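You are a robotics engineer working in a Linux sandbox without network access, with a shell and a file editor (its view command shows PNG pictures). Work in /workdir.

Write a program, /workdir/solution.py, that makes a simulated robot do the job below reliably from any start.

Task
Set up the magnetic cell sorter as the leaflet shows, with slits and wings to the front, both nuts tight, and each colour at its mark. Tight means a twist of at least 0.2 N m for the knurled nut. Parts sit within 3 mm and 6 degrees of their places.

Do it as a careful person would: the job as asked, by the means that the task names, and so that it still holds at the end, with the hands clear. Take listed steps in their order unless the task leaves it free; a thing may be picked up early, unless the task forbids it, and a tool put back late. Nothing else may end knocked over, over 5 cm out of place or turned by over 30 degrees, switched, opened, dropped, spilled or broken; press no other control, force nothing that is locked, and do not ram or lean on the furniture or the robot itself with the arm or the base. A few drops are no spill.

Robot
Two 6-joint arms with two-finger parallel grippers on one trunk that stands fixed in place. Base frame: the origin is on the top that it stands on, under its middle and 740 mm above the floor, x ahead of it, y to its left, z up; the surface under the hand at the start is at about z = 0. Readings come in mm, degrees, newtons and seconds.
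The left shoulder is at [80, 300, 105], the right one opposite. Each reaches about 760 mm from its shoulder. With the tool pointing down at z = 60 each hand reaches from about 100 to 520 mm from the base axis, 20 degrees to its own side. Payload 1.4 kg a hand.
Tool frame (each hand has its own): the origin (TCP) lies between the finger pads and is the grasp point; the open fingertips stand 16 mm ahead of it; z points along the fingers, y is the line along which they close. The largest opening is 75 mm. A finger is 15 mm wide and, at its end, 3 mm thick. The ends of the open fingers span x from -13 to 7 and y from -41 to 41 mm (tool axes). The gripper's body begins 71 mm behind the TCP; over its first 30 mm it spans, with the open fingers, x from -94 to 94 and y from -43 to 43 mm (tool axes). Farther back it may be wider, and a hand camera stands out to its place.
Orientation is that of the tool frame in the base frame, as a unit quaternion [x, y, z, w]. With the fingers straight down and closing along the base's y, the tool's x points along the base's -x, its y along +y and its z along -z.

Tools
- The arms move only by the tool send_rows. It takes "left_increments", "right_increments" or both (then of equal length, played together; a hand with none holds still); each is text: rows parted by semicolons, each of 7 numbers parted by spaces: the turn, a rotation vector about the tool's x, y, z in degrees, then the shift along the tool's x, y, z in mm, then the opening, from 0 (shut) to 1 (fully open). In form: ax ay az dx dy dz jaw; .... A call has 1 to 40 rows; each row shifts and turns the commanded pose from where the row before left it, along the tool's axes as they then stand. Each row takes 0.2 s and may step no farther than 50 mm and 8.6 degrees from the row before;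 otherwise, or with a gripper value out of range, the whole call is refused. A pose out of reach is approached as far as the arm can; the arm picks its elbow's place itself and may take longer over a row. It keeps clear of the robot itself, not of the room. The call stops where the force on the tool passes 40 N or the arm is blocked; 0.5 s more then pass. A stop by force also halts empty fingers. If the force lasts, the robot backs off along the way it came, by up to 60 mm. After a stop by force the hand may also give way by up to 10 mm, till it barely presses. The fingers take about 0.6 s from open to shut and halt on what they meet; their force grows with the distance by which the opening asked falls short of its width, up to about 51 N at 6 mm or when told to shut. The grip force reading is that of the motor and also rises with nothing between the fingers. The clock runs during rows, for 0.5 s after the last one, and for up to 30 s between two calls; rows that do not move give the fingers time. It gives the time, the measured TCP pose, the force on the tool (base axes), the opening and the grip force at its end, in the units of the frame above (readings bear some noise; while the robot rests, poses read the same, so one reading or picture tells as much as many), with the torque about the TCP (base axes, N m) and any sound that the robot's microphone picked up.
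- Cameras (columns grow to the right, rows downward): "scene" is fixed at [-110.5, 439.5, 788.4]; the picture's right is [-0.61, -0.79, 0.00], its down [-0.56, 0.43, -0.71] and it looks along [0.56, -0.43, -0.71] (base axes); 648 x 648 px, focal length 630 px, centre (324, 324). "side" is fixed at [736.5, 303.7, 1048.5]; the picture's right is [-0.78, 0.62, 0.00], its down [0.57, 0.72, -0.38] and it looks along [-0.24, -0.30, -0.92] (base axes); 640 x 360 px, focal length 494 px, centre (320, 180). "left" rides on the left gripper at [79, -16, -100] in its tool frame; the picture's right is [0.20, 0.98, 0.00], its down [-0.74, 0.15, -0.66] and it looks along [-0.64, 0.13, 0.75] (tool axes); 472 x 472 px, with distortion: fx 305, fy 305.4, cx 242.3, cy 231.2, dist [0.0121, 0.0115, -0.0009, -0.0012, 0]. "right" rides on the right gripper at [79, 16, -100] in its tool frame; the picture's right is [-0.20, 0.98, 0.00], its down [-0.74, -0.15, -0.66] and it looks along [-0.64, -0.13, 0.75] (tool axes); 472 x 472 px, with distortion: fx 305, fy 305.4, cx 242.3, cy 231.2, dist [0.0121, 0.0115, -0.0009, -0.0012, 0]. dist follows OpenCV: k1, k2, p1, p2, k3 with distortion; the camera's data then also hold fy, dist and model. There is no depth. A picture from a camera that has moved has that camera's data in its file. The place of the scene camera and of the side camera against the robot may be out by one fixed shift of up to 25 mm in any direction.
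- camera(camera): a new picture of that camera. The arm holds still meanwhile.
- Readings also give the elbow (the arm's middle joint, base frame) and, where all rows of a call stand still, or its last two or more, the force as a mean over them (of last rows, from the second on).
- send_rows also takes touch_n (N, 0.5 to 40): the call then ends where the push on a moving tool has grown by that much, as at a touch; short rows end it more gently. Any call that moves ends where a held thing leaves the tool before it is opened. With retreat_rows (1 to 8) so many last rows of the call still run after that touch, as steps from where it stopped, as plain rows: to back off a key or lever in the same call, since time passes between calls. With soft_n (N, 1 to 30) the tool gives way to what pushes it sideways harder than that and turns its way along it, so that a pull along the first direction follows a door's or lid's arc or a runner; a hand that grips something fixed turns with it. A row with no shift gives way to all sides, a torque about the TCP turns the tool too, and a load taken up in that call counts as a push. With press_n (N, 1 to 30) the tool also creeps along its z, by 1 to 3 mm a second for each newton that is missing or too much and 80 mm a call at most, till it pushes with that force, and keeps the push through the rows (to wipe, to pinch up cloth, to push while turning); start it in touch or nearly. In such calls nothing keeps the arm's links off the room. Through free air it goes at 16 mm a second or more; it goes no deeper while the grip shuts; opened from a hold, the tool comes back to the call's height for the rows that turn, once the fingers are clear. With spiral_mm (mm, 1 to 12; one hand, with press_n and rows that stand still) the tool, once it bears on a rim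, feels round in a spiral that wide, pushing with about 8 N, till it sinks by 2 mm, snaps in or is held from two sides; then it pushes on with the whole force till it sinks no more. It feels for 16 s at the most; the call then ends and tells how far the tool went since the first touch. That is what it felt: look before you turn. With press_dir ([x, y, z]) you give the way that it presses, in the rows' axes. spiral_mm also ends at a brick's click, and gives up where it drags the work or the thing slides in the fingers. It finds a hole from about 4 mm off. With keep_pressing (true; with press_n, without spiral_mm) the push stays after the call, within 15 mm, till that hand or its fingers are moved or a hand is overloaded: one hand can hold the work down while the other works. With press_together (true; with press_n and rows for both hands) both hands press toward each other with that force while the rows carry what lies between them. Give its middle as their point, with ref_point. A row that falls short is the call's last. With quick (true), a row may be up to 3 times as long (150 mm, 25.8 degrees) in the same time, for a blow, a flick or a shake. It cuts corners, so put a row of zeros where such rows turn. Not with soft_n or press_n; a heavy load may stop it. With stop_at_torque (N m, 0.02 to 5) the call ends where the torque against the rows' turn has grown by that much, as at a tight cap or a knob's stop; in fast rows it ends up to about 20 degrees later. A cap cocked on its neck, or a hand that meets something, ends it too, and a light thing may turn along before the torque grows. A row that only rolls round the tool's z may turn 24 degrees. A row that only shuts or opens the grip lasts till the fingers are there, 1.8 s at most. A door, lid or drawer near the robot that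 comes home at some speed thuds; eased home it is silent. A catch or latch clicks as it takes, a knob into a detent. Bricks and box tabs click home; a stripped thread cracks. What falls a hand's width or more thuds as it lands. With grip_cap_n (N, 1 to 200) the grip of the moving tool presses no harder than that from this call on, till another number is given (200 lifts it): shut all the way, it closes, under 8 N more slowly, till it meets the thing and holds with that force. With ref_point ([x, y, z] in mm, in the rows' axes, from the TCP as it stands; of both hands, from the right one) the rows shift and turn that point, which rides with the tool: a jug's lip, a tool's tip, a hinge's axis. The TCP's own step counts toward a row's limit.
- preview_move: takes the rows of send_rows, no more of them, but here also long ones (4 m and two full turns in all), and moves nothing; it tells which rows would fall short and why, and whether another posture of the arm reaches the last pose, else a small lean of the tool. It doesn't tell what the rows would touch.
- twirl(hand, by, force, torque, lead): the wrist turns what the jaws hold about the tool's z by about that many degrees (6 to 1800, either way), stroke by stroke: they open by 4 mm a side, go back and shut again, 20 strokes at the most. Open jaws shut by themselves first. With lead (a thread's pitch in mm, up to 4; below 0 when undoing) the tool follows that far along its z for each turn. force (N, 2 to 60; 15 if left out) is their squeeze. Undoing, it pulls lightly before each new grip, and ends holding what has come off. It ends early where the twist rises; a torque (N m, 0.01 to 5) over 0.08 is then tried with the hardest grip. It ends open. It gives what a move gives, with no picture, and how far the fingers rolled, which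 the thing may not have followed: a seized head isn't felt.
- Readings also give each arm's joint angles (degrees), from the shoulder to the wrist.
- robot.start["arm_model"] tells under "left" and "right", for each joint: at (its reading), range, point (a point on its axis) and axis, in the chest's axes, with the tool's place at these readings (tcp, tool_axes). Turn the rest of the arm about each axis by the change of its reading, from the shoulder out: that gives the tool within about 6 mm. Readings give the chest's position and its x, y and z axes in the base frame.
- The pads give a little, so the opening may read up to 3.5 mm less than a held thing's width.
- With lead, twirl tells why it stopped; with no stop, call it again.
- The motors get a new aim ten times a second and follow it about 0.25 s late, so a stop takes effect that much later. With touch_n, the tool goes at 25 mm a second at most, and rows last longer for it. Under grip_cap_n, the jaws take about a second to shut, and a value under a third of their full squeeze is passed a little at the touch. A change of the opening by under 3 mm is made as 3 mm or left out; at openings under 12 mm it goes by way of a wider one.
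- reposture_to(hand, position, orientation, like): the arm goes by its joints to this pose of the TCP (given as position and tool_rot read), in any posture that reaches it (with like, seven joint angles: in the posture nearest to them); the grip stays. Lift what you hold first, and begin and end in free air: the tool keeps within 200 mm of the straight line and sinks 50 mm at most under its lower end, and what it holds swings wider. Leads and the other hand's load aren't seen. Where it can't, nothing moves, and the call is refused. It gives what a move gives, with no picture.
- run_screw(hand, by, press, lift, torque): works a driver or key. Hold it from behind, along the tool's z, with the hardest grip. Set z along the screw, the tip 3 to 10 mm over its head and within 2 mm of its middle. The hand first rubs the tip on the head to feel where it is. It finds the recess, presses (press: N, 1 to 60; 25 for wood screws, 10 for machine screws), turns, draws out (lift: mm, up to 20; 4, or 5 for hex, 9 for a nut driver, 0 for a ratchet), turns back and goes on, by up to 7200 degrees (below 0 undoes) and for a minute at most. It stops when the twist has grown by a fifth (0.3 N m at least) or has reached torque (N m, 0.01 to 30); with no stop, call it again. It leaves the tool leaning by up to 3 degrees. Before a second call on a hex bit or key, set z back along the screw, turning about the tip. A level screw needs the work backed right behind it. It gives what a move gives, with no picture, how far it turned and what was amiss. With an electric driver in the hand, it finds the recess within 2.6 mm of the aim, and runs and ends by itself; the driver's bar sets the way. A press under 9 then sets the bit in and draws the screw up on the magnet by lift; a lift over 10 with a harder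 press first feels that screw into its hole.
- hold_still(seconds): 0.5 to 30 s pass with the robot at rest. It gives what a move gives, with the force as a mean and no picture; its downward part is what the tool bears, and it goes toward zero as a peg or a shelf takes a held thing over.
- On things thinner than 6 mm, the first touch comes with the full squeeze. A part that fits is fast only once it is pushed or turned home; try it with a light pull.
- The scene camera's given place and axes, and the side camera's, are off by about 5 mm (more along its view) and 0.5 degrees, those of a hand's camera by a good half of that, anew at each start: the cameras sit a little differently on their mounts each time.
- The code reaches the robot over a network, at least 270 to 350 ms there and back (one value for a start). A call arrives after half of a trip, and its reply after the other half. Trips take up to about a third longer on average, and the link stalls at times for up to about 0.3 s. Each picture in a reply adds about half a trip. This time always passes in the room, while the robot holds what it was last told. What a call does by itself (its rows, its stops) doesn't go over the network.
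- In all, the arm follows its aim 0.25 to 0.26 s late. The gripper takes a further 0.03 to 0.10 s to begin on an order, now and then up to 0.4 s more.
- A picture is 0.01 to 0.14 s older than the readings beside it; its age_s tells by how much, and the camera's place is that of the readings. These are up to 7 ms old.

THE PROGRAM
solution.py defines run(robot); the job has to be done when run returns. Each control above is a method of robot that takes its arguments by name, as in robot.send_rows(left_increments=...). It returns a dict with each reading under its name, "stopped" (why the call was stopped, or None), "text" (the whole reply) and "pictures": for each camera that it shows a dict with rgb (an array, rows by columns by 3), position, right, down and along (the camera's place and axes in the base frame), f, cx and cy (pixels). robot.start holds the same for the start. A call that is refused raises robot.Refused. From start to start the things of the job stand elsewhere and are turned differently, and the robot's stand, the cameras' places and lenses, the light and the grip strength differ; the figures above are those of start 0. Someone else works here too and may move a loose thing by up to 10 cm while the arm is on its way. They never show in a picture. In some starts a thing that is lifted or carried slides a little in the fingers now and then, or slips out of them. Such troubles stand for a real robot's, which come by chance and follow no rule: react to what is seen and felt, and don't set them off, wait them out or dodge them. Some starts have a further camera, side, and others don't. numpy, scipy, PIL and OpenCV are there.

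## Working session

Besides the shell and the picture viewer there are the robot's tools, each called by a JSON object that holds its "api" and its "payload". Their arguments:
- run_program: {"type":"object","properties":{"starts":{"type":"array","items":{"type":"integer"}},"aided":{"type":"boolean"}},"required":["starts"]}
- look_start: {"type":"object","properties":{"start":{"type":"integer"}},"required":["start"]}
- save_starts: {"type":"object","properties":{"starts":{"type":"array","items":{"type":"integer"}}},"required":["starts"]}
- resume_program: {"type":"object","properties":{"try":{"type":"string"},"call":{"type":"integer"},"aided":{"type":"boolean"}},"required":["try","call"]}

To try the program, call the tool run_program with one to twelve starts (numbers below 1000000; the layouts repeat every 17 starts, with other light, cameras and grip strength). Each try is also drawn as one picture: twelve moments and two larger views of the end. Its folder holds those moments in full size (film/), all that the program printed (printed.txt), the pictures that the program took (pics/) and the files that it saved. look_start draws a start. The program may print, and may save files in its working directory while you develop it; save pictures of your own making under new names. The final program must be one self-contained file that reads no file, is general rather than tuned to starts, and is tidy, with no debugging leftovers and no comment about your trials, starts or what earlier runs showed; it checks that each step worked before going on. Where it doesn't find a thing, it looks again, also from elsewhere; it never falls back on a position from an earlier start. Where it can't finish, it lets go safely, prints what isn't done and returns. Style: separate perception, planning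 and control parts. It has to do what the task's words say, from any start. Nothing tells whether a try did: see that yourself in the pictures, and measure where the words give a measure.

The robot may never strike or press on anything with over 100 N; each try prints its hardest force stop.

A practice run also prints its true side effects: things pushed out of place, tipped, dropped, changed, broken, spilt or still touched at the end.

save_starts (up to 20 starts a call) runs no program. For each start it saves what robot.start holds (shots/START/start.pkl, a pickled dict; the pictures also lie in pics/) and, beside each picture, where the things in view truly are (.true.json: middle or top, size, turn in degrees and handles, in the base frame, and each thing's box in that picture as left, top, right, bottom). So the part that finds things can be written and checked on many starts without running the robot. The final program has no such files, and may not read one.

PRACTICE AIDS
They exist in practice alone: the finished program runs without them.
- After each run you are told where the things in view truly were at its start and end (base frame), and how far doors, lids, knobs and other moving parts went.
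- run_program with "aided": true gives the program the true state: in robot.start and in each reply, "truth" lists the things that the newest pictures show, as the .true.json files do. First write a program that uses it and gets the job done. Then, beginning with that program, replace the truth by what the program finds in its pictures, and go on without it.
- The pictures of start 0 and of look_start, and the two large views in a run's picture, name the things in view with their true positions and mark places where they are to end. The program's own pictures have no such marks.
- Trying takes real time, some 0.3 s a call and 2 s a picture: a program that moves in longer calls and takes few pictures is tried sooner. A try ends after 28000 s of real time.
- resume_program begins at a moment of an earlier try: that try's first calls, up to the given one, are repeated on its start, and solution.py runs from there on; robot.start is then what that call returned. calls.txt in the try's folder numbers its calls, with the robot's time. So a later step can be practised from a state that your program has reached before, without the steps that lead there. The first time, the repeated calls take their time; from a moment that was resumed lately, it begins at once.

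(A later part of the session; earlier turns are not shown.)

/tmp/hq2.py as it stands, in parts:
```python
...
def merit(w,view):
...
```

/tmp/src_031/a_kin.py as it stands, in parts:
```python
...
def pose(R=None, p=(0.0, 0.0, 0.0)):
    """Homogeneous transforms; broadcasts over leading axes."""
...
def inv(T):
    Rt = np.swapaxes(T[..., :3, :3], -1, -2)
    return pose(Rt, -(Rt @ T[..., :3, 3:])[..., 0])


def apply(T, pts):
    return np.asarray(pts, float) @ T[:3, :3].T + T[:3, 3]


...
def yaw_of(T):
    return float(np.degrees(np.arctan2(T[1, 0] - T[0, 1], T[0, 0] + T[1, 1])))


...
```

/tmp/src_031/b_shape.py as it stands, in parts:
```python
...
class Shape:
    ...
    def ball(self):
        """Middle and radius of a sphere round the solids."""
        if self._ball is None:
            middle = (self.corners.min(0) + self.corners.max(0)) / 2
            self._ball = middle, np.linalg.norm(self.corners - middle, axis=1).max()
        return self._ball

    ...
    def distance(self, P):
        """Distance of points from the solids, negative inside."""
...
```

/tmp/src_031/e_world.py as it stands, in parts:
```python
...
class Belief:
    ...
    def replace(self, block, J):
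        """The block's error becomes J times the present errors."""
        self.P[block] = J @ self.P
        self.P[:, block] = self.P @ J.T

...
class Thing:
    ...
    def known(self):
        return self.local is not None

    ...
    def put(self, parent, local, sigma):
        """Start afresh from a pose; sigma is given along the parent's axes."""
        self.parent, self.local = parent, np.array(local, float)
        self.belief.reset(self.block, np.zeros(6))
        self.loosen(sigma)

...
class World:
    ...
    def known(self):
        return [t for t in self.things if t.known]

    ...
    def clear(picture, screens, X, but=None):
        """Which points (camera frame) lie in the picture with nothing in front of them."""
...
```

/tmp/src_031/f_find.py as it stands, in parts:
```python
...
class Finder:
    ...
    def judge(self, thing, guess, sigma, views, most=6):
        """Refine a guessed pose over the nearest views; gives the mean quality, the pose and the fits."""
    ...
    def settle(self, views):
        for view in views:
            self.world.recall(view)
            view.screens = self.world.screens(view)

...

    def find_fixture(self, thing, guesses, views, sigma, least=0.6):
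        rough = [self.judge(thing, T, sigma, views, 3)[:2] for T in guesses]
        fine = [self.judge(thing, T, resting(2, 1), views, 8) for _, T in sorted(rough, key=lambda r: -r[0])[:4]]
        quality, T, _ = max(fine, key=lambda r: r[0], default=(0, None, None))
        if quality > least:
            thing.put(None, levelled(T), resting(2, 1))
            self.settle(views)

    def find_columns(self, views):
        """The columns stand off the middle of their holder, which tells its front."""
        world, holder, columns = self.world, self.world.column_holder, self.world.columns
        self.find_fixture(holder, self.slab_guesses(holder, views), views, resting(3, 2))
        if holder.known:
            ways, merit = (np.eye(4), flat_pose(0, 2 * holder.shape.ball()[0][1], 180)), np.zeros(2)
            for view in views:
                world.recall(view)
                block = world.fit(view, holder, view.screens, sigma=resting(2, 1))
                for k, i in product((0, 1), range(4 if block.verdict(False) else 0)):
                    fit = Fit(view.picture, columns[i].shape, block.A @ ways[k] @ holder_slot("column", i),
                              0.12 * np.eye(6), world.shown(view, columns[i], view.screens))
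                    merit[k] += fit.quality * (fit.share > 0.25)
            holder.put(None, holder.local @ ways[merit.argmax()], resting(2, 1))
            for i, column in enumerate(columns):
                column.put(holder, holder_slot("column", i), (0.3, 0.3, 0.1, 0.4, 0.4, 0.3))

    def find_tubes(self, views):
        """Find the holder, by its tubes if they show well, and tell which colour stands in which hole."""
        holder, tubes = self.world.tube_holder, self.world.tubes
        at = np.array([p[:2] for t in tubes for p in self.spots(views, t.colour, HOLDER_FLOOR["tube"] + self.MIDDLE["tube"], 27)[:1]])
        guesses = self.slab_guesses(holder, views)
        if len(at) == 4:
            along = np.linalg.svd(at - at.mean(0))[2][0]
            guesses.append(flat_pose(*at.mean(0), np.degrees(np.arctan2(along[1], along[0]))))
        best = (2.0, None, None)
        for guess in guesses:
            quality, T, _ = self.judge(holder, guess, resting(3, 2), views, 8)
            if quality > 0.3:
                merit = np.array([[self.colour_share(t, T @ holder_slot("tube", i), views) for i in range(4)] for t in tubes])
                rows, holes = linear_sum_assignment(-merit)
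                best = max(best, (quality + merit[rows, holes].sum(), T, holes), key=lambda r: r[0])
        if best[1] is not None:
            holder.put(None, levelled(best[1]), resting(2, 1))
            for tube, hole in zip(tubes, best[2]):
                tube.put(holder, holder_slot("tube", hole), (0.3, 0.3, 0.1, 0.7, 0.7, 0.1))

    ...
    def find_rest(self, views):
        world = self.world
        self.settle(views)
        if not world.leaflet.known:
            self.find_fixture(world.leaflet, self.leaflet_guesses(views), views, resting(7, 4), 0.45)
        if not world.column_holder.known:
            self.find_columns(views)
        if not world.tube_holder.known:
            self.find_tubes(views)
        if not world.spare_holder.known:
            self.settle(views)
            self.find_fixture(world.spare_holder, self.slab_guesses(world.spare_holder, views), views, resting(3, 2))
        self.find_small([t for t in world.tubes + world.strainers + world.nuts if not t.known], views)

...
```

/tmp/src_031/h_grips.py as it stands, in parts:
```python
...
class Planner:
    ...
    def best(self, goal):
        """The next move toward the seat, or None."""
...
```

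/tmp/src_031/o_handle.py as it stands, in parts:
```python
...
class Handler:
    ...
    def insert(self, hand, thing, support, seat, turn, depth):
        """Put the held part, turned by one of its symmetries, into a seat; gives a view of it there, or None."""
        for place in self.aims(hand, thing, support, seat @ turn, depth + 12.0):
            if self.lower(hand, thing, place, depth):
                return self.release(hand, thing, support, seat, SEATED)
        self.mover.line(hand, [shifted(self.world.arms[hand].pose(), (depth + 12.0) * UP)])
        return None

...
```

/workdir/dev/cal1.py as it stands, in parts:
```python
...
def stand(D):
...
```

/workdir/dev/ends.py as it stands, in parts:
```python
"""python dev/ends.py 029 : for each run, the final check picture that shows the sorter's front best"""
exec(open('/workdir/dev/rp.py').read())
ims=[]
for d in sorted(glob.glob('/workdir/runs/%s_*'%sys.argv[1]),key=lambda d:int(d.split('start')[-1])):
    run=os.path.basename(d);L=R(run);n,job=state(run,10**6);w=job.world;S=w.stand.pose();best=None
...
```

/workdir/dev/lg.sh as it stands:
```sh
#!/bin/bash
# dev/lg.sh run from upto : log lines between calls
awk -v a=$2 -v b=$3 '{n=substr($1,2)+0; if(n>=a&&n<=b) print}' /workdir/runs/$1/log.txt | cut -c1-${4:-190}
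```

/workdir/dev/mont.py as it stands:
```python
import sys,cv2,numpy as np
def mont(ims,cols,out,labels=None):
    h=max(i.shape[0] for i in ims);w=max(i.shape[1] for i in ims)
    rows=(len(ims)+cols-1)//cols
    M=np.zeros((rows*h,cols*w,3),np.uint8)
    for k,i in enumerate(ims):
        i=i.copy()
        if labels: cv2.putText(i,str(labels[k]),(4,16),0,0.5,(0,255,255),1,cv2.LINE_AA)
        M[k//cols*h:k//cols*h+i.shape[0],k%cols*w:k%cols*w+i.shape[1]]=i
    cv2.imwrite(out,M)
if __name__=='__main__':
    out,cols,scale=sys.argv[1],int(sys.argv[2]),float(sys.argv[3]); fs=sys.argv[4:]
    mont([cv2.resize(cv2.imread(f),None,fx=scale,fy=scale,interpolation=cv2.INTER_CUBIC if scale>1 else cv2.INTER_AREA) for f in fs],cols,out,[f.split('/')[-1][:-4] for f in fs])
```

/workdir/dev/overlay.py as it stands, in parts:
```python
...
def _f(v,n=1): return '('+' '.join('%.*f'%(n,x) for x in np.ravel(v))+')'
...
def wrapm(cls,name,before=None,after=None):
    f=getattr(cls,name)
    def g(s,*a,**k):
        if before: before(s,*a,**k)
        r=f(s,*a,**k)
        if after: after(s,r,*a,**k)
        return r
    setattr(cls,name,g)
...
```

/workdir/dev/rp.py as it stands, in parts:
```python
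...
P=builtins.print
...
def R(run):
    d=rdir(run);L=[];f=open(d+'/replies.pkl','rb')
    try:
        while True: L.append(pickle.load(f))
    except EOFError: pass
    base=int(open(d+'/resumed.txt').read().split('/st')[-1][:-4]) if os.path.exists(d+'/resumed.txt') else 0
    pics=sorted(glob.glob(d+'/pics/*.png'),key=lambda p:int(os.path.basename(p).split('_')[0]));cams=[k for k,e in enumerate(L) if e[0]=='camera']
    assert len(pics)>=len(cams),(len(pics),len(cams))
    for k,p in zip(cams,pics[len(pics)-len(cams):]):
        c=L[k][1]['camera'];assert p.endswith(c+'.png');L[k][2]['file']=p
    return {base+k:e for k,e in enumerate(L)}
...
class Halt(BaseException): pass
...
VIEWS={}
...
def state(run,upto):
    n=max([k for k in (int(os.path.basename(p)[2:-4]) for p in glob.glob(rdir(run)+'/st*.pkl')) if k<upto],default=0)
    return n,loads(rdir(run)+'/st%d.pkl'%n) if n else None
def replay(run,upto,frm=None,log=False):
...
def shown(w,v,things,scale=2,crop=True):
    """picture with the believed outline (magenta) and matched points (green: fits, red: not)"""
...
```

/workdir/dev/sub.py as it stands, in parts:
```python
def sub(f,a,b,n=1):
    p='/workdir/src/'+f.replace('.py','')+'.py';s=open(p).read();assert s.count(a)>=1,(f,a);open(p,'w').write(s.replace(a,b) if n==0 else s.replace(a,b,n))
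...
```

```bash
cd /workdir && grep -v "  shut\|unsettled" runs/031_start87/log.txt | cut -c1-200 | awk -F'[][ ]' '$2<260' | grep -v "look .* missed \[\]" | head -60
```

```text
[34 64s] survey: unknown [] stand  rack  bar  lying []
[34 64s] >> Drawing the bar nearer.
[34 64s]  rake left bar tip tilt 64 (763 149) -89 -> (652 181) -30
[56 110s]   scraped (655 166) -34  F (-3 0 2)
[63 121s]   look left seen 4 missed ['nut'] | bar True  stand True 
[63 121s]  locate bar True (654 166 -0) yaw -34 up 1.00 
[63 121s] >> Setting the yellow strainer aside.
[63 121s]  grasp right yellow strainer (549 -152 14) tilt 25 grip (-2 -1 24) q (17 43 71 42 91 2)
[66 132s]   look right seen 5 missed ['yellow strainer'] | yellow strainer False  stand True 
[66 132s] >> Trouble: the yellow strainer is not where it was expected.
[69 136s]   look scene seen 18 missed ['yellow strainer'] | yellow strainer False  stand True 
[70 136s]   look side seen 18 missed ['yellow strainer'] | yellow strainer False  stand True 
[72 139s]   look right seen 5 missed ['yellow strainer'] | yellow strainer False  stand True 
[74 144s]   look right seen 8 missed ['yellow strainer'] | yellow strainer False  stand True 
[74 144s]  locate yellow strainer True (586 -190 -0) yaw -0 up 1.00 
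[74 144s] >> Setting the nut aside.
[74 144s]  grasp right nut (603 -134 8) tilt 40 grip (-7 0 18) q (20 44 75 23 102 16)
[83 163s]  lay nut (530 -320) yaw 0
[91 175s] >> Moving the stand.
[91 175s]  tow left (-98+10.4j) (503 -34) -179 -> (528 -9) -161
[91 175s]  grasp left stand (503 -34 77) tilt 58 grip (-98 10 62) q (27 53 60 16 59 -21)
[102 201s]   drag miss (6.2 -2.1 -0.5 0.9 -1.8 9.6) F (-18 -4 -2)
[107 206s]   look side seen 14 missed ['green tube', 'blue tube'] | stand True 
[109 210s]   look left seen 5 missed ['rack'] | stand True 
[111 214s]   look left seen 5 missed ['rack'] | stand True 
[111 214s]  locate stand True (519 -7 0) yaw -164 up 1.00 
[112 214s]   look scene seen 13 missed ['rack'] | stand True 
[113 214s]   look side seen 9 missed ['rack'] | stand True 
[115 218s]   look left seen 2 missed ['rack'] | stand True 
[117 221s]   look left seen 4 missed ['rack'] | stand True 
[117 221s]  locate rack True (527 144 -0) yaw 15 up 1.00 
[117 221s] >> Moving the stand.
[117 221s]  tow right (98+10.4j) (519 -7) -164 -> (524 -25) -152
[117 221s]  grasp right stand (519 -7 77) tilt 50 grip (98 10 72) q (35 10 119 2 89 0)
[127 244s]   drag miss (6.4 2.3 0.3 -1.0 -2.6 -8.0) F (-18 1 4)
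[137 262s]  locate stand True (518 -28 0) yaw -154 up 1.00 
[137 262s] >> Moving the stand.
[137 262s]  tow right (98+10.4j) (518 -28) -154 -> (520 -48) -141
[137 262s]  grasp right stand (518 -28 77) tilt 58 grip (98 10 62) q (25 7 131 -13 72 -11)
[146 283s]   drag miss (1.2 0.6 -0.4 -2.2 0.1 -5.3) F (-6 7 0)
[155 297s]  locate stand True (519 -48 0) yaw -144 up 1.00 
[155 297s] >> Moving the stand.
[155 297s]  tow right (98+10.4j) (519 -48) -144 -> (508 -77) -135
[155 297s]  grasp right stand (519 -48 77) tilt 58 grip (98 10 62) q (26 5 134 -15 90 0)
[162 314s]   drag miss (3.4 -2.7 -0.7 -1.1 1.5 -6.0) F (9 12 1)
[171 330s]  locate stand True (507 -71 0) yaw -137 up 1.00 
[171 330s] >> Moving the stand.
[171 330s]  tow right (98+10.4j) (507 -71) -137 -> (439 -144) -139
[171 330s]  grasp right stand (507 -71 77) tilt 50 grip (98 10 72) q (13 7 121 10 61 -27)
[178 346s]   drag miss (1.2 -1.5 -0.8 -1.8 2.2 -4.2) F (10 10 -0)
[187 360s]  locate stand True (444 -145 0) yaw -144 up 1.00 
[187 360s] >> Moving the stand.
[187 360s]  tow left (98+10.4j) (444 -145) -144 -> (372 -214) -143
[187 360s]  grasp left stand (444 -145 77) tilt 58 grip (98 10 62) q (66 42 77 9 120 23)
[196 384s] STOP out of reach
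[197 385s] >> Trouble: out of reach.
[200 388s] STOP out of reach
[201 388s]   look scene seen 16 missed ['stand', 'spare holder'] | stand False 
[202 388s]   look side seen 18 missed ['stand', 'spare holder'] | stand False 
[203 391s]   no way left (78 65 32 36 137 31) (0 -15 80 85 90 0)
```

View /workdir/runs/031_start87/film.png

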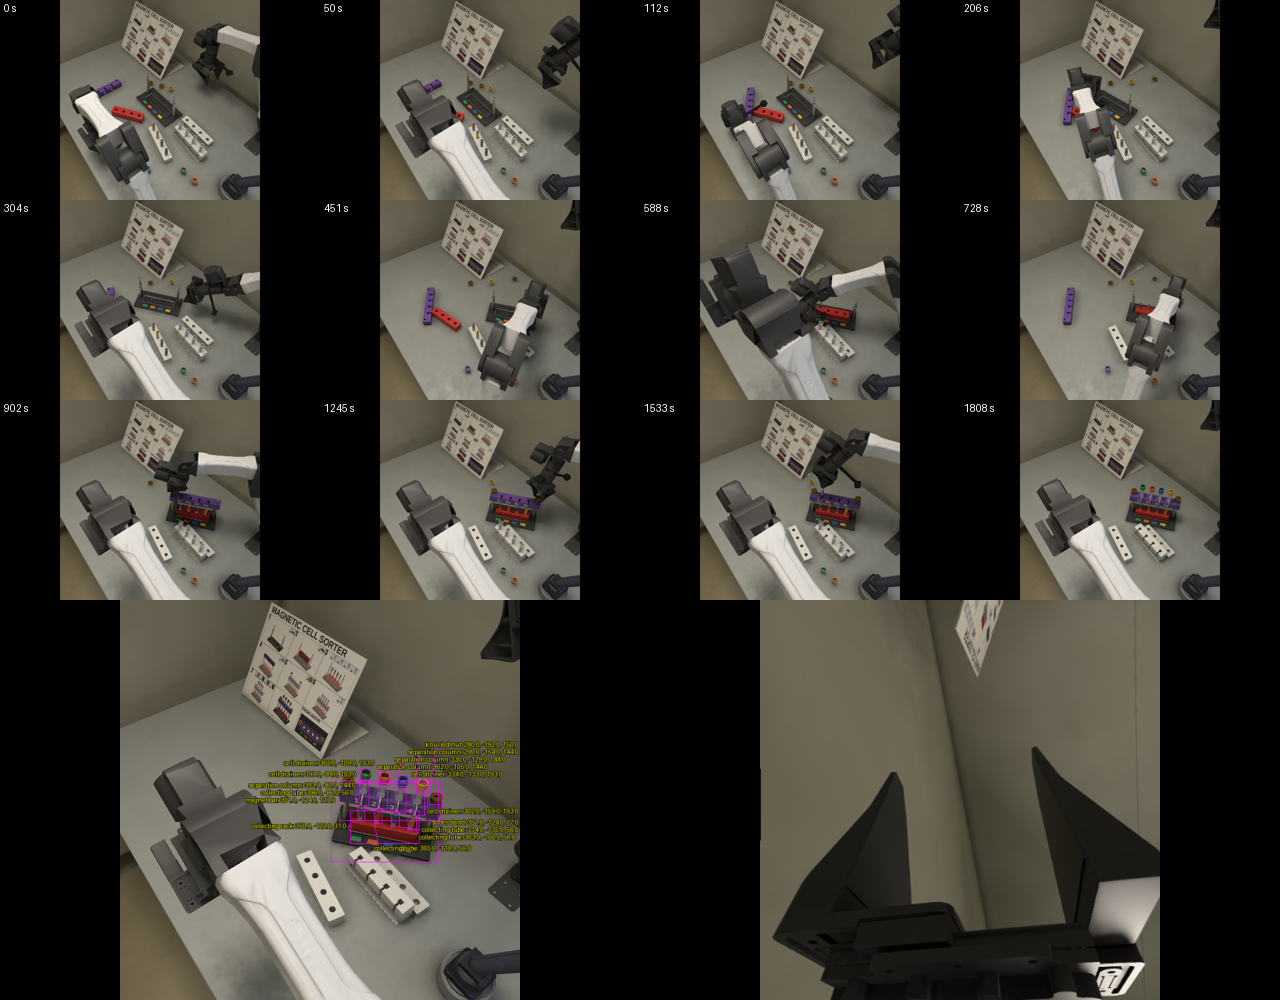

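```bash
cd /workdir && dev/lg.sh 031_start81 1395 1580 190 | grep -v unsettled | head -60; grep -n "def wrap" -A3 src/*.py; grep -n "def holder_slot" -A4 src/*.py
```

```text
[1395 2920s]   wrench True 0.74
[1398 2922s]   look right seen 8 missed ['column', 'column'] | nut True  stand True  (98.1 9.9 140.7)
[1400 2925s]   look scene seen 12 missed [] | nut True  stand True  (98.1 9.9 140.7)
[1401 2925s]   look side seen 12 missed ['column', 'column'] | nut None  stand True  (98.1 9.9 140.7)
[1403 2930s]   look right seen 4 missed ['column', 'column', 'column'] | nut None  stand None  (98.1 9.9 140.7)
[1405 2934s]   look right seen 3 missed ['column', 'column', 'column'] | nut None  stand None  (98.1 9.9 140.7)
[1407 2937s]   look right seen 2 missed ['column'] | nut None  stand None  (98.1 9.9 140.7)
[1409 2943s]   look right seen 1 missed ['column', 'column'] | nut None  stand None  (98.1 9.9 140.7)
[1411 2949s]   look right seen 3 missed ['column'] | nut None  stand None  (98.1 9.9 140.7)
[1411 2949s]  locate column True (285 -479 5) yaw 83 up 1.00 
[1412 2949s]   look scene seen 20 missed [] | nut True  stand True  (98.1 10.0 140.8)
[1413 2949s]   look side seen 11 missed ['nut', 'column', 'column'] | nut False  stand True  (98.1 10.0 140.8)
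[1416 2957s]   look right seen 3 missed ['column', 'column'] | nut None  stand None  (98.1 10.0 140.8)
[1418 2961s]   look right seen 4 missed ['column'] | nut None  stand None  (98.1 10.0 140.8)
[1420 2964s]   look right seen 5 missed [] | nut None  stand None  (98.1 10.0 140.8)
[1422 2967s]   look right seen 4 missed [] | nut None  stand None  (98.1 10.0 140.8)
[1424 2971s]   look right seen 4 missed ['column', 'column'] | nut None  stand None  (98.1 10.0 140.8)
[1424 2971s]  locate column True (289 -435 5) yaw 83 up 1.00 
[1425 2971s]   look scene seen 16 missed [] | nut True  stand True  (98.1 10.0 140.8)
[1426 2971s]   look side seen 10 missed ['nut'] | nut False  stand True  (98.1 10.0 140.8)
[1428 2975s]   look right seen 6 missed ['column'] | nut None  stand None  (98.1 10.0 140.8)
[1430 2981s]   look right seen 7 missed ['column', 'column'] | nut None  stand True  (98.1 10.0 140.8)
[1432 2987s]   look right seen 6 missed ['column'] | nut None  stand None  (98.1 10.0 140.8)
[1434 2991s]   look right seen 8 missed [] | nut None  stand None  (98.1 10.0 140.8)
[1436 2994s]   look right seen 7 missed [] | nut None  stand None  (98.1 10.0 140.8)
[1436 2994s]  locate column True (292 -388 5) yaw 84 up 1.00 
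[1436 2994s] >> Taking the column.
[1436 2994s]  grasp right column (292 -432 52) tilt 30 grip (3 -0 72) q (-20 -6 121 58 120 74)
[1438 2998s]   look right seen 5 missed [] | column True  stand None 
[1441 3004s]   shut 15.8
[1445 3013s]   look right seen 3 missed [] | column True  stand None  (33.7 0.0 64.2)
[1453 3025s]   lower False (0.7 0.3 27.8 0.6 0.5 0.1) F (2 2 6) q (40 4 87 59 80 -24)
[1455 3027s]   look right seen 3 missed [] | column True  stand None  (33.3 -0.0 64.7)
[1457 3032s]   look left seen 10 missed [] | column True  stand True  (33.4 -0.0 64.7)
[1462 3044s]   lower False (-1.1 0.6 28.1 0.6 1.0 0.1) F (2 2 6) q (40 3 87 58 79 -25)
[1464 3046s]   look right seen 3 missed [] | column True  stand None  (33.0 -0.1 65.0)
[1476 3062s]   lower False (-2.4 1.6 28.2 0.6 1.4 -0.1) F (2 1 6) q (40 3 87 58 79 -25)
[1478 3064s]   look right seen 3 missed [] | column True  stand None  (32.8 -0.2 65.4)
[1484 3074s]   lower False (0.2 0.8 28.3 0.4 0.9 -0.0) F (2 2 5) q (40 4 86 59 79 -25)
[1486 3076s]   look right seen 3 missed [] | column True  stand None  (32.6 -0.3 65.6)
[1491 3085s]   lower False (-1.1 1.3 28.8 0.6 1.4 -0.0) F (2 2 7) q (40 4 86 59 79 -25)
[1493 3087s]   look right seen 3 missed [] | column True  stand None  (32.4 -0.3 65.8)
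[1498 3096s]   lower False (-2.2 1.3 28.3 0.7 1.6 -0.0) F (2 1 5) q (40 3 87 58 79 -25)
[1499 3098s] >> Trouble: the column does not go into its seat.
[1500 3100s] >> Putting the column back.
[1502 3106s]   look right seen 5 missed [] | column True  stand None  (32.5 -0.3 65.7)
[1508 3118s]   lower True (-1.5 0.5 -0.2 0.3 0.3 -0.0) F (-0 0 1) q (-20 -7 122 56 121 72)
[1512 3122s]   look right seen 6 missed [] | column True  stand None 
[1512 3122s] >> Taking the column.
[1512 3122s]  grasp right column (294 -433 51) tilt 40 grip (3 -0 72) q (-13 -5 123 58 130 81)
[1514 3125s]   look right seen 7 missed [] | column True  stand None 
[1517 3131s]   shut 15.8
[1521 3141s]   look right seen 3 missed [] | column True  stand None  (43.3 -0.2 58.4)
[1526 3150s]   lower False (-0.3 0.1 28.2 0.5 1.0 -0.1) F (0 0 7) q (38 -5 99 45 74 -24)
[1528 3152s]   look right seen 3 missed [] | column True  stand None  (43.0 -0.2 58.9)
[1530 3157s]   look left seen 10 missed [] | column True  stand True  (43.1 -0.2 58.6)
[1536 3170s]   lower False (-1.2 0.6 28.3 0.4 0.9 0.0) F (1 1 4) q (38 -5 99 46 74 -24)
[1538 3172s]   look right seen 3 missed ['nut'] | column True  stand None  (42.8 -0.2 59.1)
[1547 3186s]   lower False (-2.3 1.2 28.4 0.7 1.3 0.1) F (3 1 6) q (38 -5 99 45 74 -24)
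[1549 3188s]   look right seen 3 missed [] | column True  stand None  (42.6 -0.2 59.4)
src/a_kin.py:31:def wrap(deg):
src/a_kin.py-32-    return (deg + 180.0) % 360.0 - 180.0
src/a_kin.py-33-
src/a_kin.py-34-
src/c_parts.py:22:def holder_slot(kind, index):
src/c_parts.py-23-    """Where a tube or a column stands in its holder."""
src/c_parts.py-24-    return pose(p=(slot_x(index, HOLDER_PITCH), 0, HOLDER_FLOOR[kind]))
src/c_parts.py-25-
src/c_parts.py-26-
```

```bash
cd /workdir && cat > /tmp/v.py <<'EOF'
os_=__import__('os');os_.environ['SRC']='/tmp/src_031'
exec(open('/workdir/dev/rp.py').read())
ims=[]
for n in (1438,1445,1457):
    J=replay('031_start81',n);w=J.world;t=[c for c in w.columns if c.held] or [J.handler.touched]
    ims.append(cv2.resize(shown(w,VIEWS[n],t+[w.bar] if n>1440 else t+[w.column_holder],3),(560,560)))
    P(n,[(_f(c.pose()[:3,3],0),round(yaw_of(c.pose())),c.parent and getattr(c.parent,'name','arm')) for c in w.columns],w.column_holder.local[:2,3],yaw_of(w.column_holder.local),yaw_of(w.stand.pose()))
cv2.imwrite('/tmp/p.png',np.hstack(ims))
n,J=state('029_start64',600);w=J.world;P(w.column_holder.local[:2,3],yaw_of(w.column_holder.local))
EOF
OMP_NUM_THREADS=1 python /tmp/v.py
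```

```text
1438 [('(283 -475 5)', 84, 'column holder'), ('(288 -431 4)', 84, 'column holder'), ('(292 -388 5)', 84, 'column holder'), ('(299 -344 5)', 84, 'column holder')] [ 293.57 -409.29] 83.99377407363605 -115.73139049802151
1445 [('(284 -476 5)', 84, 'column holder'), ('(331 -50 154)', -117, 'arm'), ('(293 -388 5)', 84, 'column holder'), ('(300 -344 5)', 84, 'column holder')] [ 294.59 -409.57] 83.77907972966625 -115.73182205728709
1457 [('(284 -476 5)', 84, 'column holder'), ('(331 -49 153)', -116, 'arm'), ('(294 -388 5)', 84, 'column holder'), ('(300 -344 5)', 84, 'column holder')] [ 294.82 -409.82] 83.68965602771601 -115.72615644501778
[ 290.21 -417.22] -96.23515263307263
```

View /tmp/p.png

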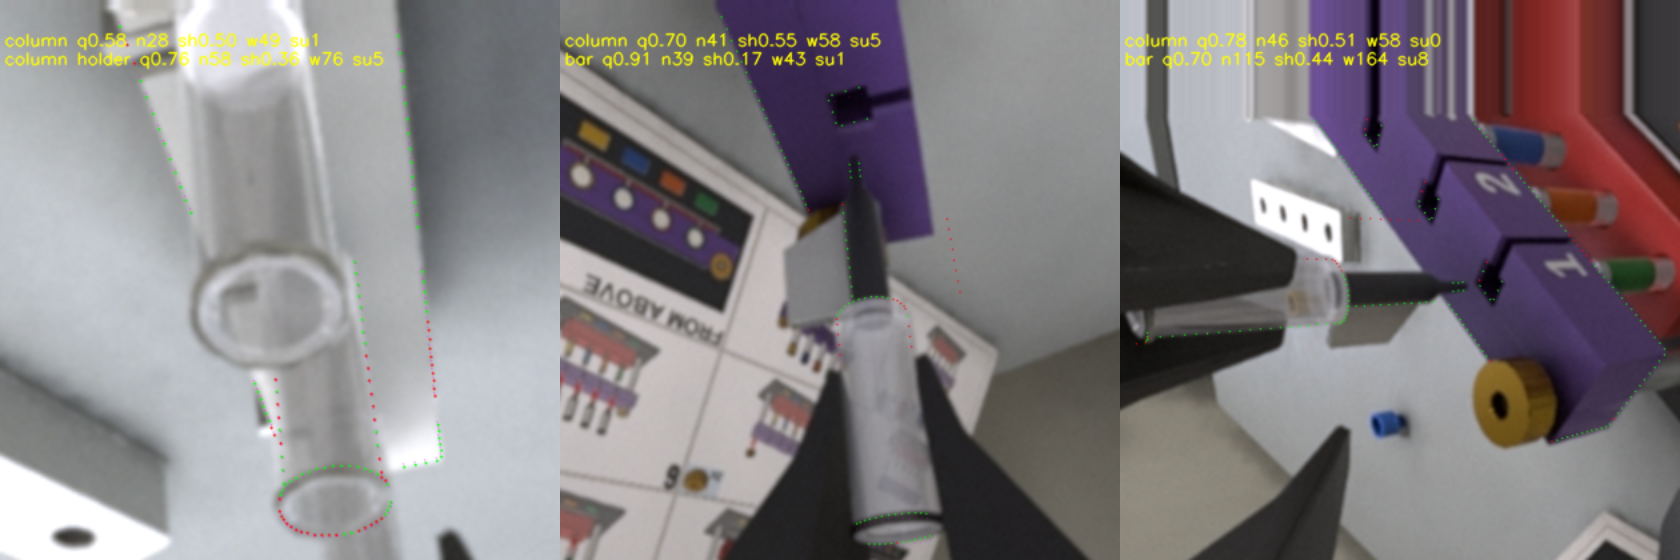

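```bash
cd /workdir && cat > /tmp/e4.py <<'EOF'
import sys; sys.path.insert(0,'dev')
from sub import sub,cut
sub('f_find','''    def find_fixture(self, thing, guesses, views, sigma, least=0.6):
        rough = [self.judge(thing, T, sigma, views, 3)[:2] for T in guesses]
''','''    def vacant(self, thing, T):
        """Whether a pose keeps a thing off the holders that are known."""
        holders = [t for t in self.world.known() if t.kind.endswith("holder") and t is not thing]
        return all(t.shape.distance(apply(inv(t.pose()) @ T, thing.shape.ball()[0] * (1, 1, 0))) > 8.0 for t in holders)

    def find_fixture(self, thing, guesses, views, sigma, least=0.6):
        rough = [self.judge(thing, T, sigma, views, 3)[:2] for T in guesses if self.vacant(thing, T)]
''')
sub('f_find','''        if not world.column_holder.known:
            self.find_columns(views)
        if not world.tube_holder.known:
            self.find_tubes(views)
        if not world.spare_holder.known:
            self.settle(views)
''','''        if not world.tube_holder.known:     # the holders look alike, but this one is told by its tubes' colours
            self.find_tubes(views)
            self.settle(views)
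        if not world.column_holder.known:
            self.find_columns(views)
        if not world.spare_holder.known:
            self.settle(views)
''')
EOF
python /tmp/e4.py; ls runs | sed 's/_start/ /' | awk '{a[$1]=a[$1]" "$2} END{for(k in a) print k":"a[k]}' | sort | tail -12
cat > /tmp/sv.py <<'EOF'
exec(open('/workdir/dev/rp.py').read())
import io,contextlib,re
runs=[os.path.basename(p) for b in sys.argv[2:] for p in sorted(glob.glob('/workdir/runs/%s_*'%b)) if not os.path.exists(p+'/resumed.txt')][int(sys.argv[1])::2]
src=open('/workdir/src/f_find.py').read()
src=src.replace("            holder.put(None, holder.local @ ways[merit","            NOTE.append('dir %.1f/%.1f'%(merit.max(),merit.min()))\n            holder.put(None, holder.local @ ways[merit")
src=src.replace("        quality, T, _ = max(fine, key=lambda r: r[0], default=(0, None, None))\n","        quality, T, _ = max(fine, key=lambda r: r[0], default=(0, None, None))\n        NOTE.append('%s %.2f/%.2f'%(thing.kind[:3],quality,max([r[0] for r in fine if np.linalg.norm((r[1]-T)[:3,3])>50],default=0)))\n")
src=src.replace("        if best[1] is not None:\n","        NOTE.append('tub %.1f'%best[0])\n        if best[1] is not None:\n")
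NOTE=[];exec(src)
def stop(s,r): raise Halt()
wrapm(Scout,'survey',after=stop)
for run in runs:
    NOTE.clear()
    try:
        with contextlib.redirect_stdout(io.StringIO()) as o: J=replay(run,45,0)
    except Exception as e: P(run,'ERR',repr(e)[:80]);continue
    w=J.world
    P(run,'L%d'%(int(run.split('start')[1])%17),*[n for n in NOTE if not n.startswith('lea')],*[(_f(h.local[:2,3],0)+'%.0f'%yaw_of(h.local)) if h.known else None for h in (w.column_holder,)],'unknown',[t.name for t in w.things if not t.known] if NOTE else o.getvalue()[:30],flush=True)
EOF
(OMP_NUM_THREADS=1 python /tmp/sv.py 0 027 028 029 031 > /tmp/sw_a.txt 2>&1 &) ; OMP_NUM_THREADS=1 python /tmp/sv.py 1 027 028 029 031 > /tmp/sw_b.txt 2>&1; sleep 15; cat /tmp/sw_a.txt /tmp/sw_b.txt | sort -k2,2V | sed 's/unknown \[\]//'
```

```text
020: 0 13 4 6
021: 1 10 11 12 14 15 2 3 5 7 8 9
022: 10
023: 13
024: 17 20 22 23 24 25 27 28 30 31 32 33
025: 0
026: 34 35 36 38 39 40 41 43 44 46 48 49
027: 0
028: 0
029: 51 52 54 56 59 61 62 63 64 67 68 78
030: 64
031: 80 81 82 83 84 85 86 87 88 89 90 91
027_start0 ERR FileNotFoundError(2, 'No such file or directory')
028_start0 ERR FileNotFoundError(2, 'No such file or directory')
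029_start51 L0 tub 4.4 col 0.89/0.40 dir 30.5/13.5 spa 0.80/0.24 (191 12)-163 
029_start68 L0 tub 3.5 col 0.89/0.46 dir 28.1/18.0 spa 0.96/0.47 (185 12)-163 
031_start85 L0 tub 4.2 col 0.89/0.46 dir 29.5/13.4 spa 0.90/0.26 (187 12)-163 
029_start52 L1 tub 4.2 col 0.79/0.32 dir 36.7/16.8 spa 0.96/0.17 (235 32)-173 
031_start86 L1 tub 4.1 col 0.84/0.35 dir 40.5/18.8 spa 0.96/0.44 (236 33)-173 
031_start87 L2 tub 4.4 col 0.92/0.26 dir 39.5/21.5 spa 0.96/0.24 (247 -6)177 
029_start54 L3 tub 4.5 col 0.88/0.40 dir 31.8/16.0 spa 0.96/0.45 (225 -7)-169 
031_start88 L3 tub 4.5 col 0.88/0.18 dir 33.3/16.1 spa 0.96/0.14 (229 -7)-169 
031_start89 L4 tub 4.4 col 0.85/0.15 dir 34.3/16.8 spa 0.96/0.18 (256 16)-176 
029_start56 L5 tub 4.5 col 0.81/0.00 dir 30.3/17.5 spa 0.96/0.22 (191 -4)-180 
031_start90 L5 tub 4.1 col 0.92/0.27 dir 32.1/17.7 spa 0.96/0.21 (187 -4)-180 
031_start91 L6 tub 4.3 col 0.86/0.41 dir 33.8/18.7 spa 0.96/0.13 (212 24)176 
029_start59 L8 tub 4.5 col 0.88/0.32 dir 30.8/16.2 spa 0.96/0.16 (215 -9)-176 
029_start61 L10 tub 4.2 col 0.87/0.44 dir 32.9/15.5 spa 0.96/0.13 (182 19)179 unknown ['orange strainer']
029_start78 L10 tub 4.3 col 0.87/0.52 dir 30.6/13.7 spa 0.96/0.27 (183 19)179 
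029_start62 L11 tub 4.5 col 0.85/0.17 dir 27.6/15.1 spa 0.96/0.53 (177 6)-164 
029_start63 L12 tub 4.3 col 0.87/0.42 dir 26.3/15.1 spa 0.96/0.15 (199 19)175 
031_start80 L12 tub 3.1 col 0.87/0.00 dir 27.7/15.1 spa 0.96/0.44 (195 18)175 
029_start64 L13 tub 4.6 col 0.79/0.00 dir 16.8/9.1 spa 0.96/0.14 (290 -418)-96 
031_start81 L13 tub 4.4 col 0.72/0.00 dir 18.9/10.8 spa 0.96/0.25 (289 -417)-96 
031_start82 L14 tub 3.4 col 0.83/0.27 dir 46.1/20.1 spa 0.96/0.57 (295 -7)172 
031_start83 L15 tub 3.6 col 0.90/0.63 dir 29.0/17.4 spa 0.96/0.22 (168 -6)-177 
029_start67 L16 tub 4.4 col 0.90/0.20 dir 36.6/19.6 spa 0.96/0.44 (232 -12)172 
031_start84 L16 tub 4.1 col 0.91/0.16 dir 35.2/18.6 spa 0.96/0.46 (230 -12)173 
```

```bash
cd /workdir && dev/lg.sh 031_start87 186 240 200 | head -40; cat src/j_stand.py | sed -n 60,280p
```

```text
[187 360s]   look right seen 4 missed [] | stand True 
[187 360s]  locate stand True (444 -145 0) yaw -144 up 1.00 
[187 360s] >> Moving the stand.
[187 360s]  tow left (98+10.4j) (444 -145) -144 -> (372 -214) -143
[187 360s]  grasp left stand (444 -145 77) tilt 58 grip (98 10 62) q (66 42 77 9 120 23)
[190 372s]   look left seen 5 missed [] | stand True 
[193 377s]   shut 13.5
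[196 384s] STOP out of reach
[197 385s] >> Trouble: out of reach.
[200 388s] STOP out of reach
[201 388s]   look scene seen 16 missed ['stand', 'spare holder'] | stand False 
[202 388s]   look side seen 18 missed ['stand', 'spare holder'] | stand False 
[203 391s]   no way left (78 65 32 36 137 31) (0 -15 80 85 90 0)
[203 391s]   no way left (78 65 32 36 137 31) (0 -8 42 85 90 0)
[203 391s]   no way left (78 65 32 36 137 31) (15 -8 42 85 90 0)
[206 400s]   look right seen 5 missed [] | stand None 
[208 404s]   look right seen 3 missed ['stand'] | stand False 
[208 404s]  locate stand True (351 -196 0) yaw -115 up 1.00 
[209 404s]   look scene seen 11 missed ['spare holder'] | stand True 
[210 404s]   look side seen 17 missed ['spare holder'] | stand True 
[212 409s]   look right seen 5 missed ['spare holder'] | stand True 
[214 414s]   look right seen 11 missed ['spare holder'] | stand True 
[214 414s]  locate spare holder True (230 -105 0) yaw -8 up 1.00 
[214 414s] >> Moving the stand.
[214 414s]  tow left (98+10.4j) (349 -196) -115 -> (346 -126) -140
[214 414s]  grasp left stand (349 -196 77) tilt 50 grip (98 10 72) q (70 56 45 30 103 12)
[217 430s]   look left seen 2 missed [] | stand True 
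[221 437s]   unsettled (0.8 -0.7 -0.7 -0.8 0.8 -0.8)
[222 438s]   shut 13.8
[226 446s]   drag miss (-6.2 -2.1 -7.1 2.9 -3.0 10.9) F (-8 -2 -4)
[230 451s]   look scene seen 13 missed [] | stand True 
[231 451s]   look side seen 19 missed ['spare holder'] | stand True 
[233 455s]   look left seen 4 missed [] | stand True 
[236 463s]   look right seen 12 missed [] | stand True 
[236 463s]  locate stand True (353 -124 0) yaw -142 up 1.00 
[236 463s] >> Laying the rack down for another grip.
[236 463s]  grasp left rack (526 144 18) tilt 15 grip (-1 0 29) q (19 48 58 62 98 34)
[239 478s]   look left seen 2 missed [] | rack True  stand None 
                else:
                    cost = (rate(arm, kind, seats, grips, rise_for(kind), turning=thing.small)[0] + grips.cost).min(-1, initial=np.inf)
                cost = np.broadcast_to(np.minimum(cost, self.WORST), (len(self.RADII), len(self.TURNS)))
                self.tables[hand, kind] = 0.7 * cost + 0.3 * maximum_filter(cost, 3, mode=("nearest", "wrap"))

    def between_posts(self, hand):
        """The grips on the rack with which the hand fits between the stand's posts."""
        grips, (points, girth) = grips_for(self.world.rack, np.eye(4)), hand_points(hand, 47)
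        tools = np.stack([shifted(seat_on_stand("rack") @ grips.poses, (0, 0, z)) for z in (0, rise_for("rack"))])
        gap = (self.world.stand.shape.distance(carry(tools, points)) - girth).min((0, 2))
        return grips.cheapest(np.where(gap > 4.0, 8.0 / np.maximum(gap, 4.0), np.inf), 90)[0]

    def __call__(self, place, turn):
        total = 0.0
        for kind, (indices, weight) in self.SAMPLES.items():
            for index in indices:
                seat, costs = place + turn * planar(seat_on_stand(kind, index)[:3, 3]), []
                for hand, arm in self.world.arms.items():
                    out = seat - arm.root()
                    at = [(np.abs(out) - self.RADII[0]) / 20.0, np.angle(turn / out, deg=True) % 360.0 / 12.0]
                    costs.append(map_coordinates(self.tables[hand, kind], at, order=1, cval=self.WORST))
                total = total + weight * np.min(costs, 0)
        return total


class Tow(NamedTuple):
    """A pull on one post of the stand: the tool's poses, and the stand's poses that they bring along."""
    hand: str
    post: complex
    tools: np.ndarray
    track: np.ndarray


class Shift(NamedTuple):
    """The pulls that bring the stand to a pose, and the loose parts that must be moved first."""
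    needed: bool
    tows: list
    goal: np.ndarray
    in_the_way: list


class StandPlanner:
    """Searches for up to three straight pulls on the stand's posts that bring it where the job can be done."""

    STEP, STEPS, GYRATION, MARGIN, RUIN = 20.0, 11, 90.0, 16.0, 120.0
    WAYS = np.exp(2j * np.pi * np.arange(16) / 16)
    RIM = np.concatenate([np.linspace(a, b, n, endpoint=False) for a, b, n in (
        (-117 - 57j, 117 - 57j, 9), (117 - 57j, 117 + 57j, 5), (117 + 57j, -117 + 57j, 9), (-117 + 57j, -117 - 57j, 5))])
    GRIPS = np.array([(62, 58), (72, 50), (85, 42), (98, 28)], float)
    WALLS = {"rack": 18.0, "tube": 48.0, "bar": 93.0, "nut": 142.0, "column": 175.0, "strainer": 205.0}
    NODE = np.dtype([("place", complex), ("turn", complex), ("cost", float), ("touched", int), ("barred", int),
                     ("free", int), ("parent", int), ("post", complex), ("way", complex), ("steps", int)])

    def __init__(self, world, fitness):
        self.world, self.fitness, T = world, fitness, world.stand.pose()
        self.parts = [t for t in world.known() if t.kind in ORDER and not t.seated]
        self.loose = [t for t in self.parts if t.parent is None]
        self.room = Room(world, [world.stand, *self.loose])
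        self.nodes = np.array([(planar(T[:3, 3]), planar(T[:3, 0]), 0, 0, 0, 0, -1, 0, 0, 0)], self.NODE)
        bare = Room(world, [world.stand, *self.parts])
        self.accesses = [self.access(part, bare) for part in self.parts]
        self.prices = np.array([self.RUIN if part not in self.loose else 6.0 if part.kind == "strainer" else 4.0 for part in self.parts])
        self.note_barred(self.nodes)
        self.chart()
        self.grow()

    def access(self, part, room):
        """Spheres that cover the arm, for each of a few ways to take a part; None if there is no way at all."""
        ways, T = [], part.pose()
        grips = grips_for(part, T)
        for arm in self.world.arms.values():
            cost, turn = rate(arm, part.kind, T, grips, lift_for(part), room, True)
            chosen = []
            for k in np.argsort(cost + grips.cost)[:(cost + grips.cost < 14.0).sum()]:
                tool = T @ symmetries(part.kind)[turn[k]] @ grips.poses[k]
                if len(chosen) < 3 and all(np.linalg.norm(apply(tool, (0, 0, -150)) - apply(B, (0, 0, -150))) > 50 for B in chosen):
                    chosen.append(tool)
            ways += [(arm, np.stack([tool, shifted(tool, (0, 0, 20))])) for tool in chosen]
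        pull = None if ways or part not in self.loose else Raker(self.world, part, room).best()
        ways += [(self.world.arms[pull.hand], pull.tools[[0, -1]])] if pull else []
        return np.array([apply(arm.foot, arm.kin.spheres(arm.kin.inverse(inv(arm.foot) @ tools)[0])[0])
                         for arm, tools in ways]) if ways else None

    def note_barred(self, nodes):
        """Note for each pose of the stand, as bits, the parts that it keeps the arms from and those free so far."""
        nodes["barred"] = 0
        for i, (part, balls) in enumerate(zip(self.parts, self.accesses)):
            if balls is not None:
                low = balls[..., 2].min((0, 1)) < 255.0
                z, radii = balls[..., low, 2], Kinematics.RADII[low]
                flat = planar(balls[..., low, :])
                near = np.flatnonzero(np.abs(nodes["place"][:, None] - flat.ravel()).min(1) < 200.0)
                at = (flat - nodes["place"][near, None, None, None]) / nodes["turn"][near, None, None, None]
                x, y = np.abs(at.real), at.imag
                gaps = [np.maximum(np.hypot(dx.clip(0), dy.clip(0)), dz) for dx, dy, dz in (
                    (x - 117, np.abs(y) - 57, z - 14), (x - 105, np.abs(y) - 18, z - self.WALLS[part.kind]),
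                    (np.abs(x - POST_X) - 6, np.abs(y - POST_Y) - 6, z - POST_TOP))]
                nodes["barred"][near] |= (np.min(gaps, 0) < radii + 6.0).any((2, 3)).all(1) << i
        nodes["free"] |= ~nodes["barred"]

    def price(self, bits, free):
        """What it costs to get these parts out of the way."""
        bits, free = (a[:, None] >> np.arange(len(self.parts)) & 1 for a in (bits, free))
        return (bits * np.where(free, self.prices, self.RUIN)).sum(1)

    def cells(self, nodes):
        return self.room.cell(spatial(nodes["place"][:, None] + nodes["turn"][:, None] * self.RIM))

    def chart(self):
        """Maps of where the stand's rim may be, and of the loose parts that it would touch there."""
        def apart(taken):
            return cv2.distanceTransform((~taken).astype(np.uint8), cv2.DIST_L2, 3) * Room.CELL

        def too_near(distance):
            return distance < min(self.MARGIN, distance[self.cells(self.nodes)].min() - 2.5)

        grid = spatial(planar(np.moveaxis(np.indices(Room.CELLS), 0, -1) * Room.CELL + Room.CORNER))
        self.open = ~too_near(apart(self.room.height > 0)) & ~too_near(self.world.inland(grid) + self.MARGIN + 8.0)
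        self.touches = np.zeros(Room.CELLS, int)
        for i, part in enumerate(self.parts):
            if part in self.loose:
                taken = np.zeros(Room.CELLS, bool)
                taken[self.room.cell(apply(part.pose(), part.shape.skin(5.0)))] = True
                self.touches |= too_near(apart(taken) - 4.0) << i

    def grow(self):
        roots, first = np.array([arm.root() for arm in self.world.arms.values()]), 0
        for _ in range(3):
            parent, post, way = (a.ravel() for a in np.meshgrid(np.arange(first, len(self.nodes)), POSTS, self.WAYS))
            front, first = self.nodes[parent], len(self.nodes)
            front["parent"], front["post"], front["way"], front["steps"] = parent, post, way, 0
            front["cost"] += 2.0
            reach, found = np.ones((len(front), 2), bool), [self.nodes[:0]]
            for _ in range(self.STEPS + 1):
                distance = np.abs((front["place"] + front["turn"] * front["post"])[:, None] - roots)
                reach &= (distance > 270.0) & (distance < 690.0)
                cells = self.cells(front)
                front["touched"] |= np.bitwise_or.reduce(self.touches[cells], 1)
                alive = reach.any(1) & self.open[cells].all(1)
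                front, reach = front[alive], reach[alive]
                found.append(front[front["steps"] > 1])
                front["place"], front["turn"] = towed(front["place"], front["turn"], front["post"], self.STEP * front["way"], self.GYRATION)
                front["steps"] += 1
                front["cost"] += 0.1
            found = np.concatenate(found)
            found["cost"] += self.price(found["touched"] & ~self.nodes["touched"][found["parent"]], found["free"])
            nodes = np.concatenate([self.nodes, found])
            cell = np.stack([nodes["place"].real / 25.0, nodes["place"].imag / 25.0, np.angle(nodes["turn"], deg=True) / 12.0])
            stuck = self.price(np.full(len(nodes), -1), self.nodes["free"][nodes["parent"].clip(0)]) // self.RUIN
            rank = np.argsort(nodes["cost"])
            keep = rank[np.unique((np.array([1e6, 1e3, 1.0]) @ cell.round() + 1e9 * stuck)[rank], return_index=True)[1]]
            found = nodes[keep[keep >= first]]
            self.note_barred(found)
            self.nodes = np.concatenate([self.nodes, found])

    def tow(self, node):
        """How a hand can make the pull that leads to a node, or None."""
        start = self.nodes[node["parent"]]
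        states = [(start["place"], start["turn"])]
        for _ in range(node["steps"]):
            states.append(towed(*states[-1], node["post"], self.STEP * node["way"], self.GYRATION))
        place, turn = np.array(states).T
        track, post, best = lying_at(place, turn), place + turn * node["post"], (np.inf, None)
        grip, swerve, share = (a.reshape(-1, 1) for a in np.meshgrid(np.arange(4), np.arange(-60, 61, 15), (1.0, 0.5, 0.0)))
        some = np.linspace(0, len(post) - 1, 4).round().astype(int)
        for hand, arm in self.world.arms.items():
            out, (z, tilt) = post - arm.root(), np.moveaxis(self.GRIPS[grip], -1, 0)
            slip = np.angle(turn / turn[0] * out[0] / out, deg=True)
            tools = pose(tool_rot(np.angle(out, deg=True) + swerve + share * slip, tilt), spatial(post, z))
            checked = np.concatenate([tools[:, some], tools[:, [0, -1]] @ pose(p=(0, 0, -55.0))], 1)
            q, slack = arm.kin.inverse(inv(arm.foot) @ checked)
            fit = np.flatnonzero(slack.min(1) > 6.0)
            if len(fit):
                balls = carry(inv(track[[*some, 0, -1]]) @ arm.foot, arm.kin.spheres(q[fit])[0])
                own = np.delete(self.world.stand.shape.distance(balls) - arm.kin.RADII, (16, 17, 18, 19), -1).min((1, 2))
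                gap = np.minimum(self.room.clearance(hand, q[fit], 40.0, alone=True).min(1), own)
                cost = (np.where(gap > 8.0, 30.0 / np.maximum(gap, 8.0), np.inf) + 15.0 / slack[fit].min(1) + z[fit, 0] / 40.0
                        + (swerve[fit, 0] / 60.0) ** 2 + (1.0 - share[fit, 0]) * np.abs(slip[-1]) / 40.0)
                best = min(best, (cost.min(), Tow(hand, node["post"], tools[fit[cost.argmin()]], track)), key=lambda r: r[0])
        return best[1]

    def workable(self, T):
        """Whether the hands have room at the outer seats of the stand at a pose."""
        for kinds, stage in ((("rack", "tube", "bar"), "rack"), (("nut", "column", "strainer"), "nut")):
            room = Room(self.world, [self.world.stand, *self.loose], built(self.world, T, stage))
            for part in {part.kind: part for part in self.parts if part.kind in kinds}.values():
                grips = grips_for(part, np.eye(4), tilts=TILTS[5::2] if part.small else TILTS)
                for index in Fitness.SAMPLES[part.kind][0]:
                    if not any(rate(arm, part.kind, T @ seat_on_stand(part.kind, index), grips, rise_for(part.kind), room)[0].min() < 9.0
                               for arm in self.world.arms.values()):
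                        return False
        return True

    def best(self):
        """The best shift of the stand; it may be none."""
        nodes = self.nodes
        score = (nodes["cost"] + self.fitness(nodes["place"], nodes["turn"])
                 + self.price(nodes["barred"] & ~nodes["touched"], nodes["free"]))
        tows, cramped = {}, []
        for k in np.argsort(score)[:400]:
            chain, node = [k], nodes[k]
            while nodes[chain[0]]["parent"] >= 0:
                chain.insert(0, nodes[chain[0]]["parent"])
            if any(abs(node["place"] - other["place"]) + 100.0 * abs(node["turn"] - other["turn"]) < 45.0 for other in cramped):
                continue
            for index in chain[1:]:
                if index not in tows:
                    tows[index] = self.tow(nodes[index])
                if tows[index] is None:
                    break
            else:
                goal = lying_at(node["place"], node["turn"])
                if len(cramped) > 12 or self.workable(goal):
                    bits = (node["touched"] | node["barred"]) & nodes[0]["free"]
                    return Shift(not 0.0 <= score[0] - score[k] < 20.0, [tows[i] for i in chain[1:]], goal,
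                                 [part for i, part in enumerate(self.parts) if bits >> i & 1 and part in self.loose])
                cramped.append(node)
        return Shift(False, [], self.world.stand.pose(), [])
```

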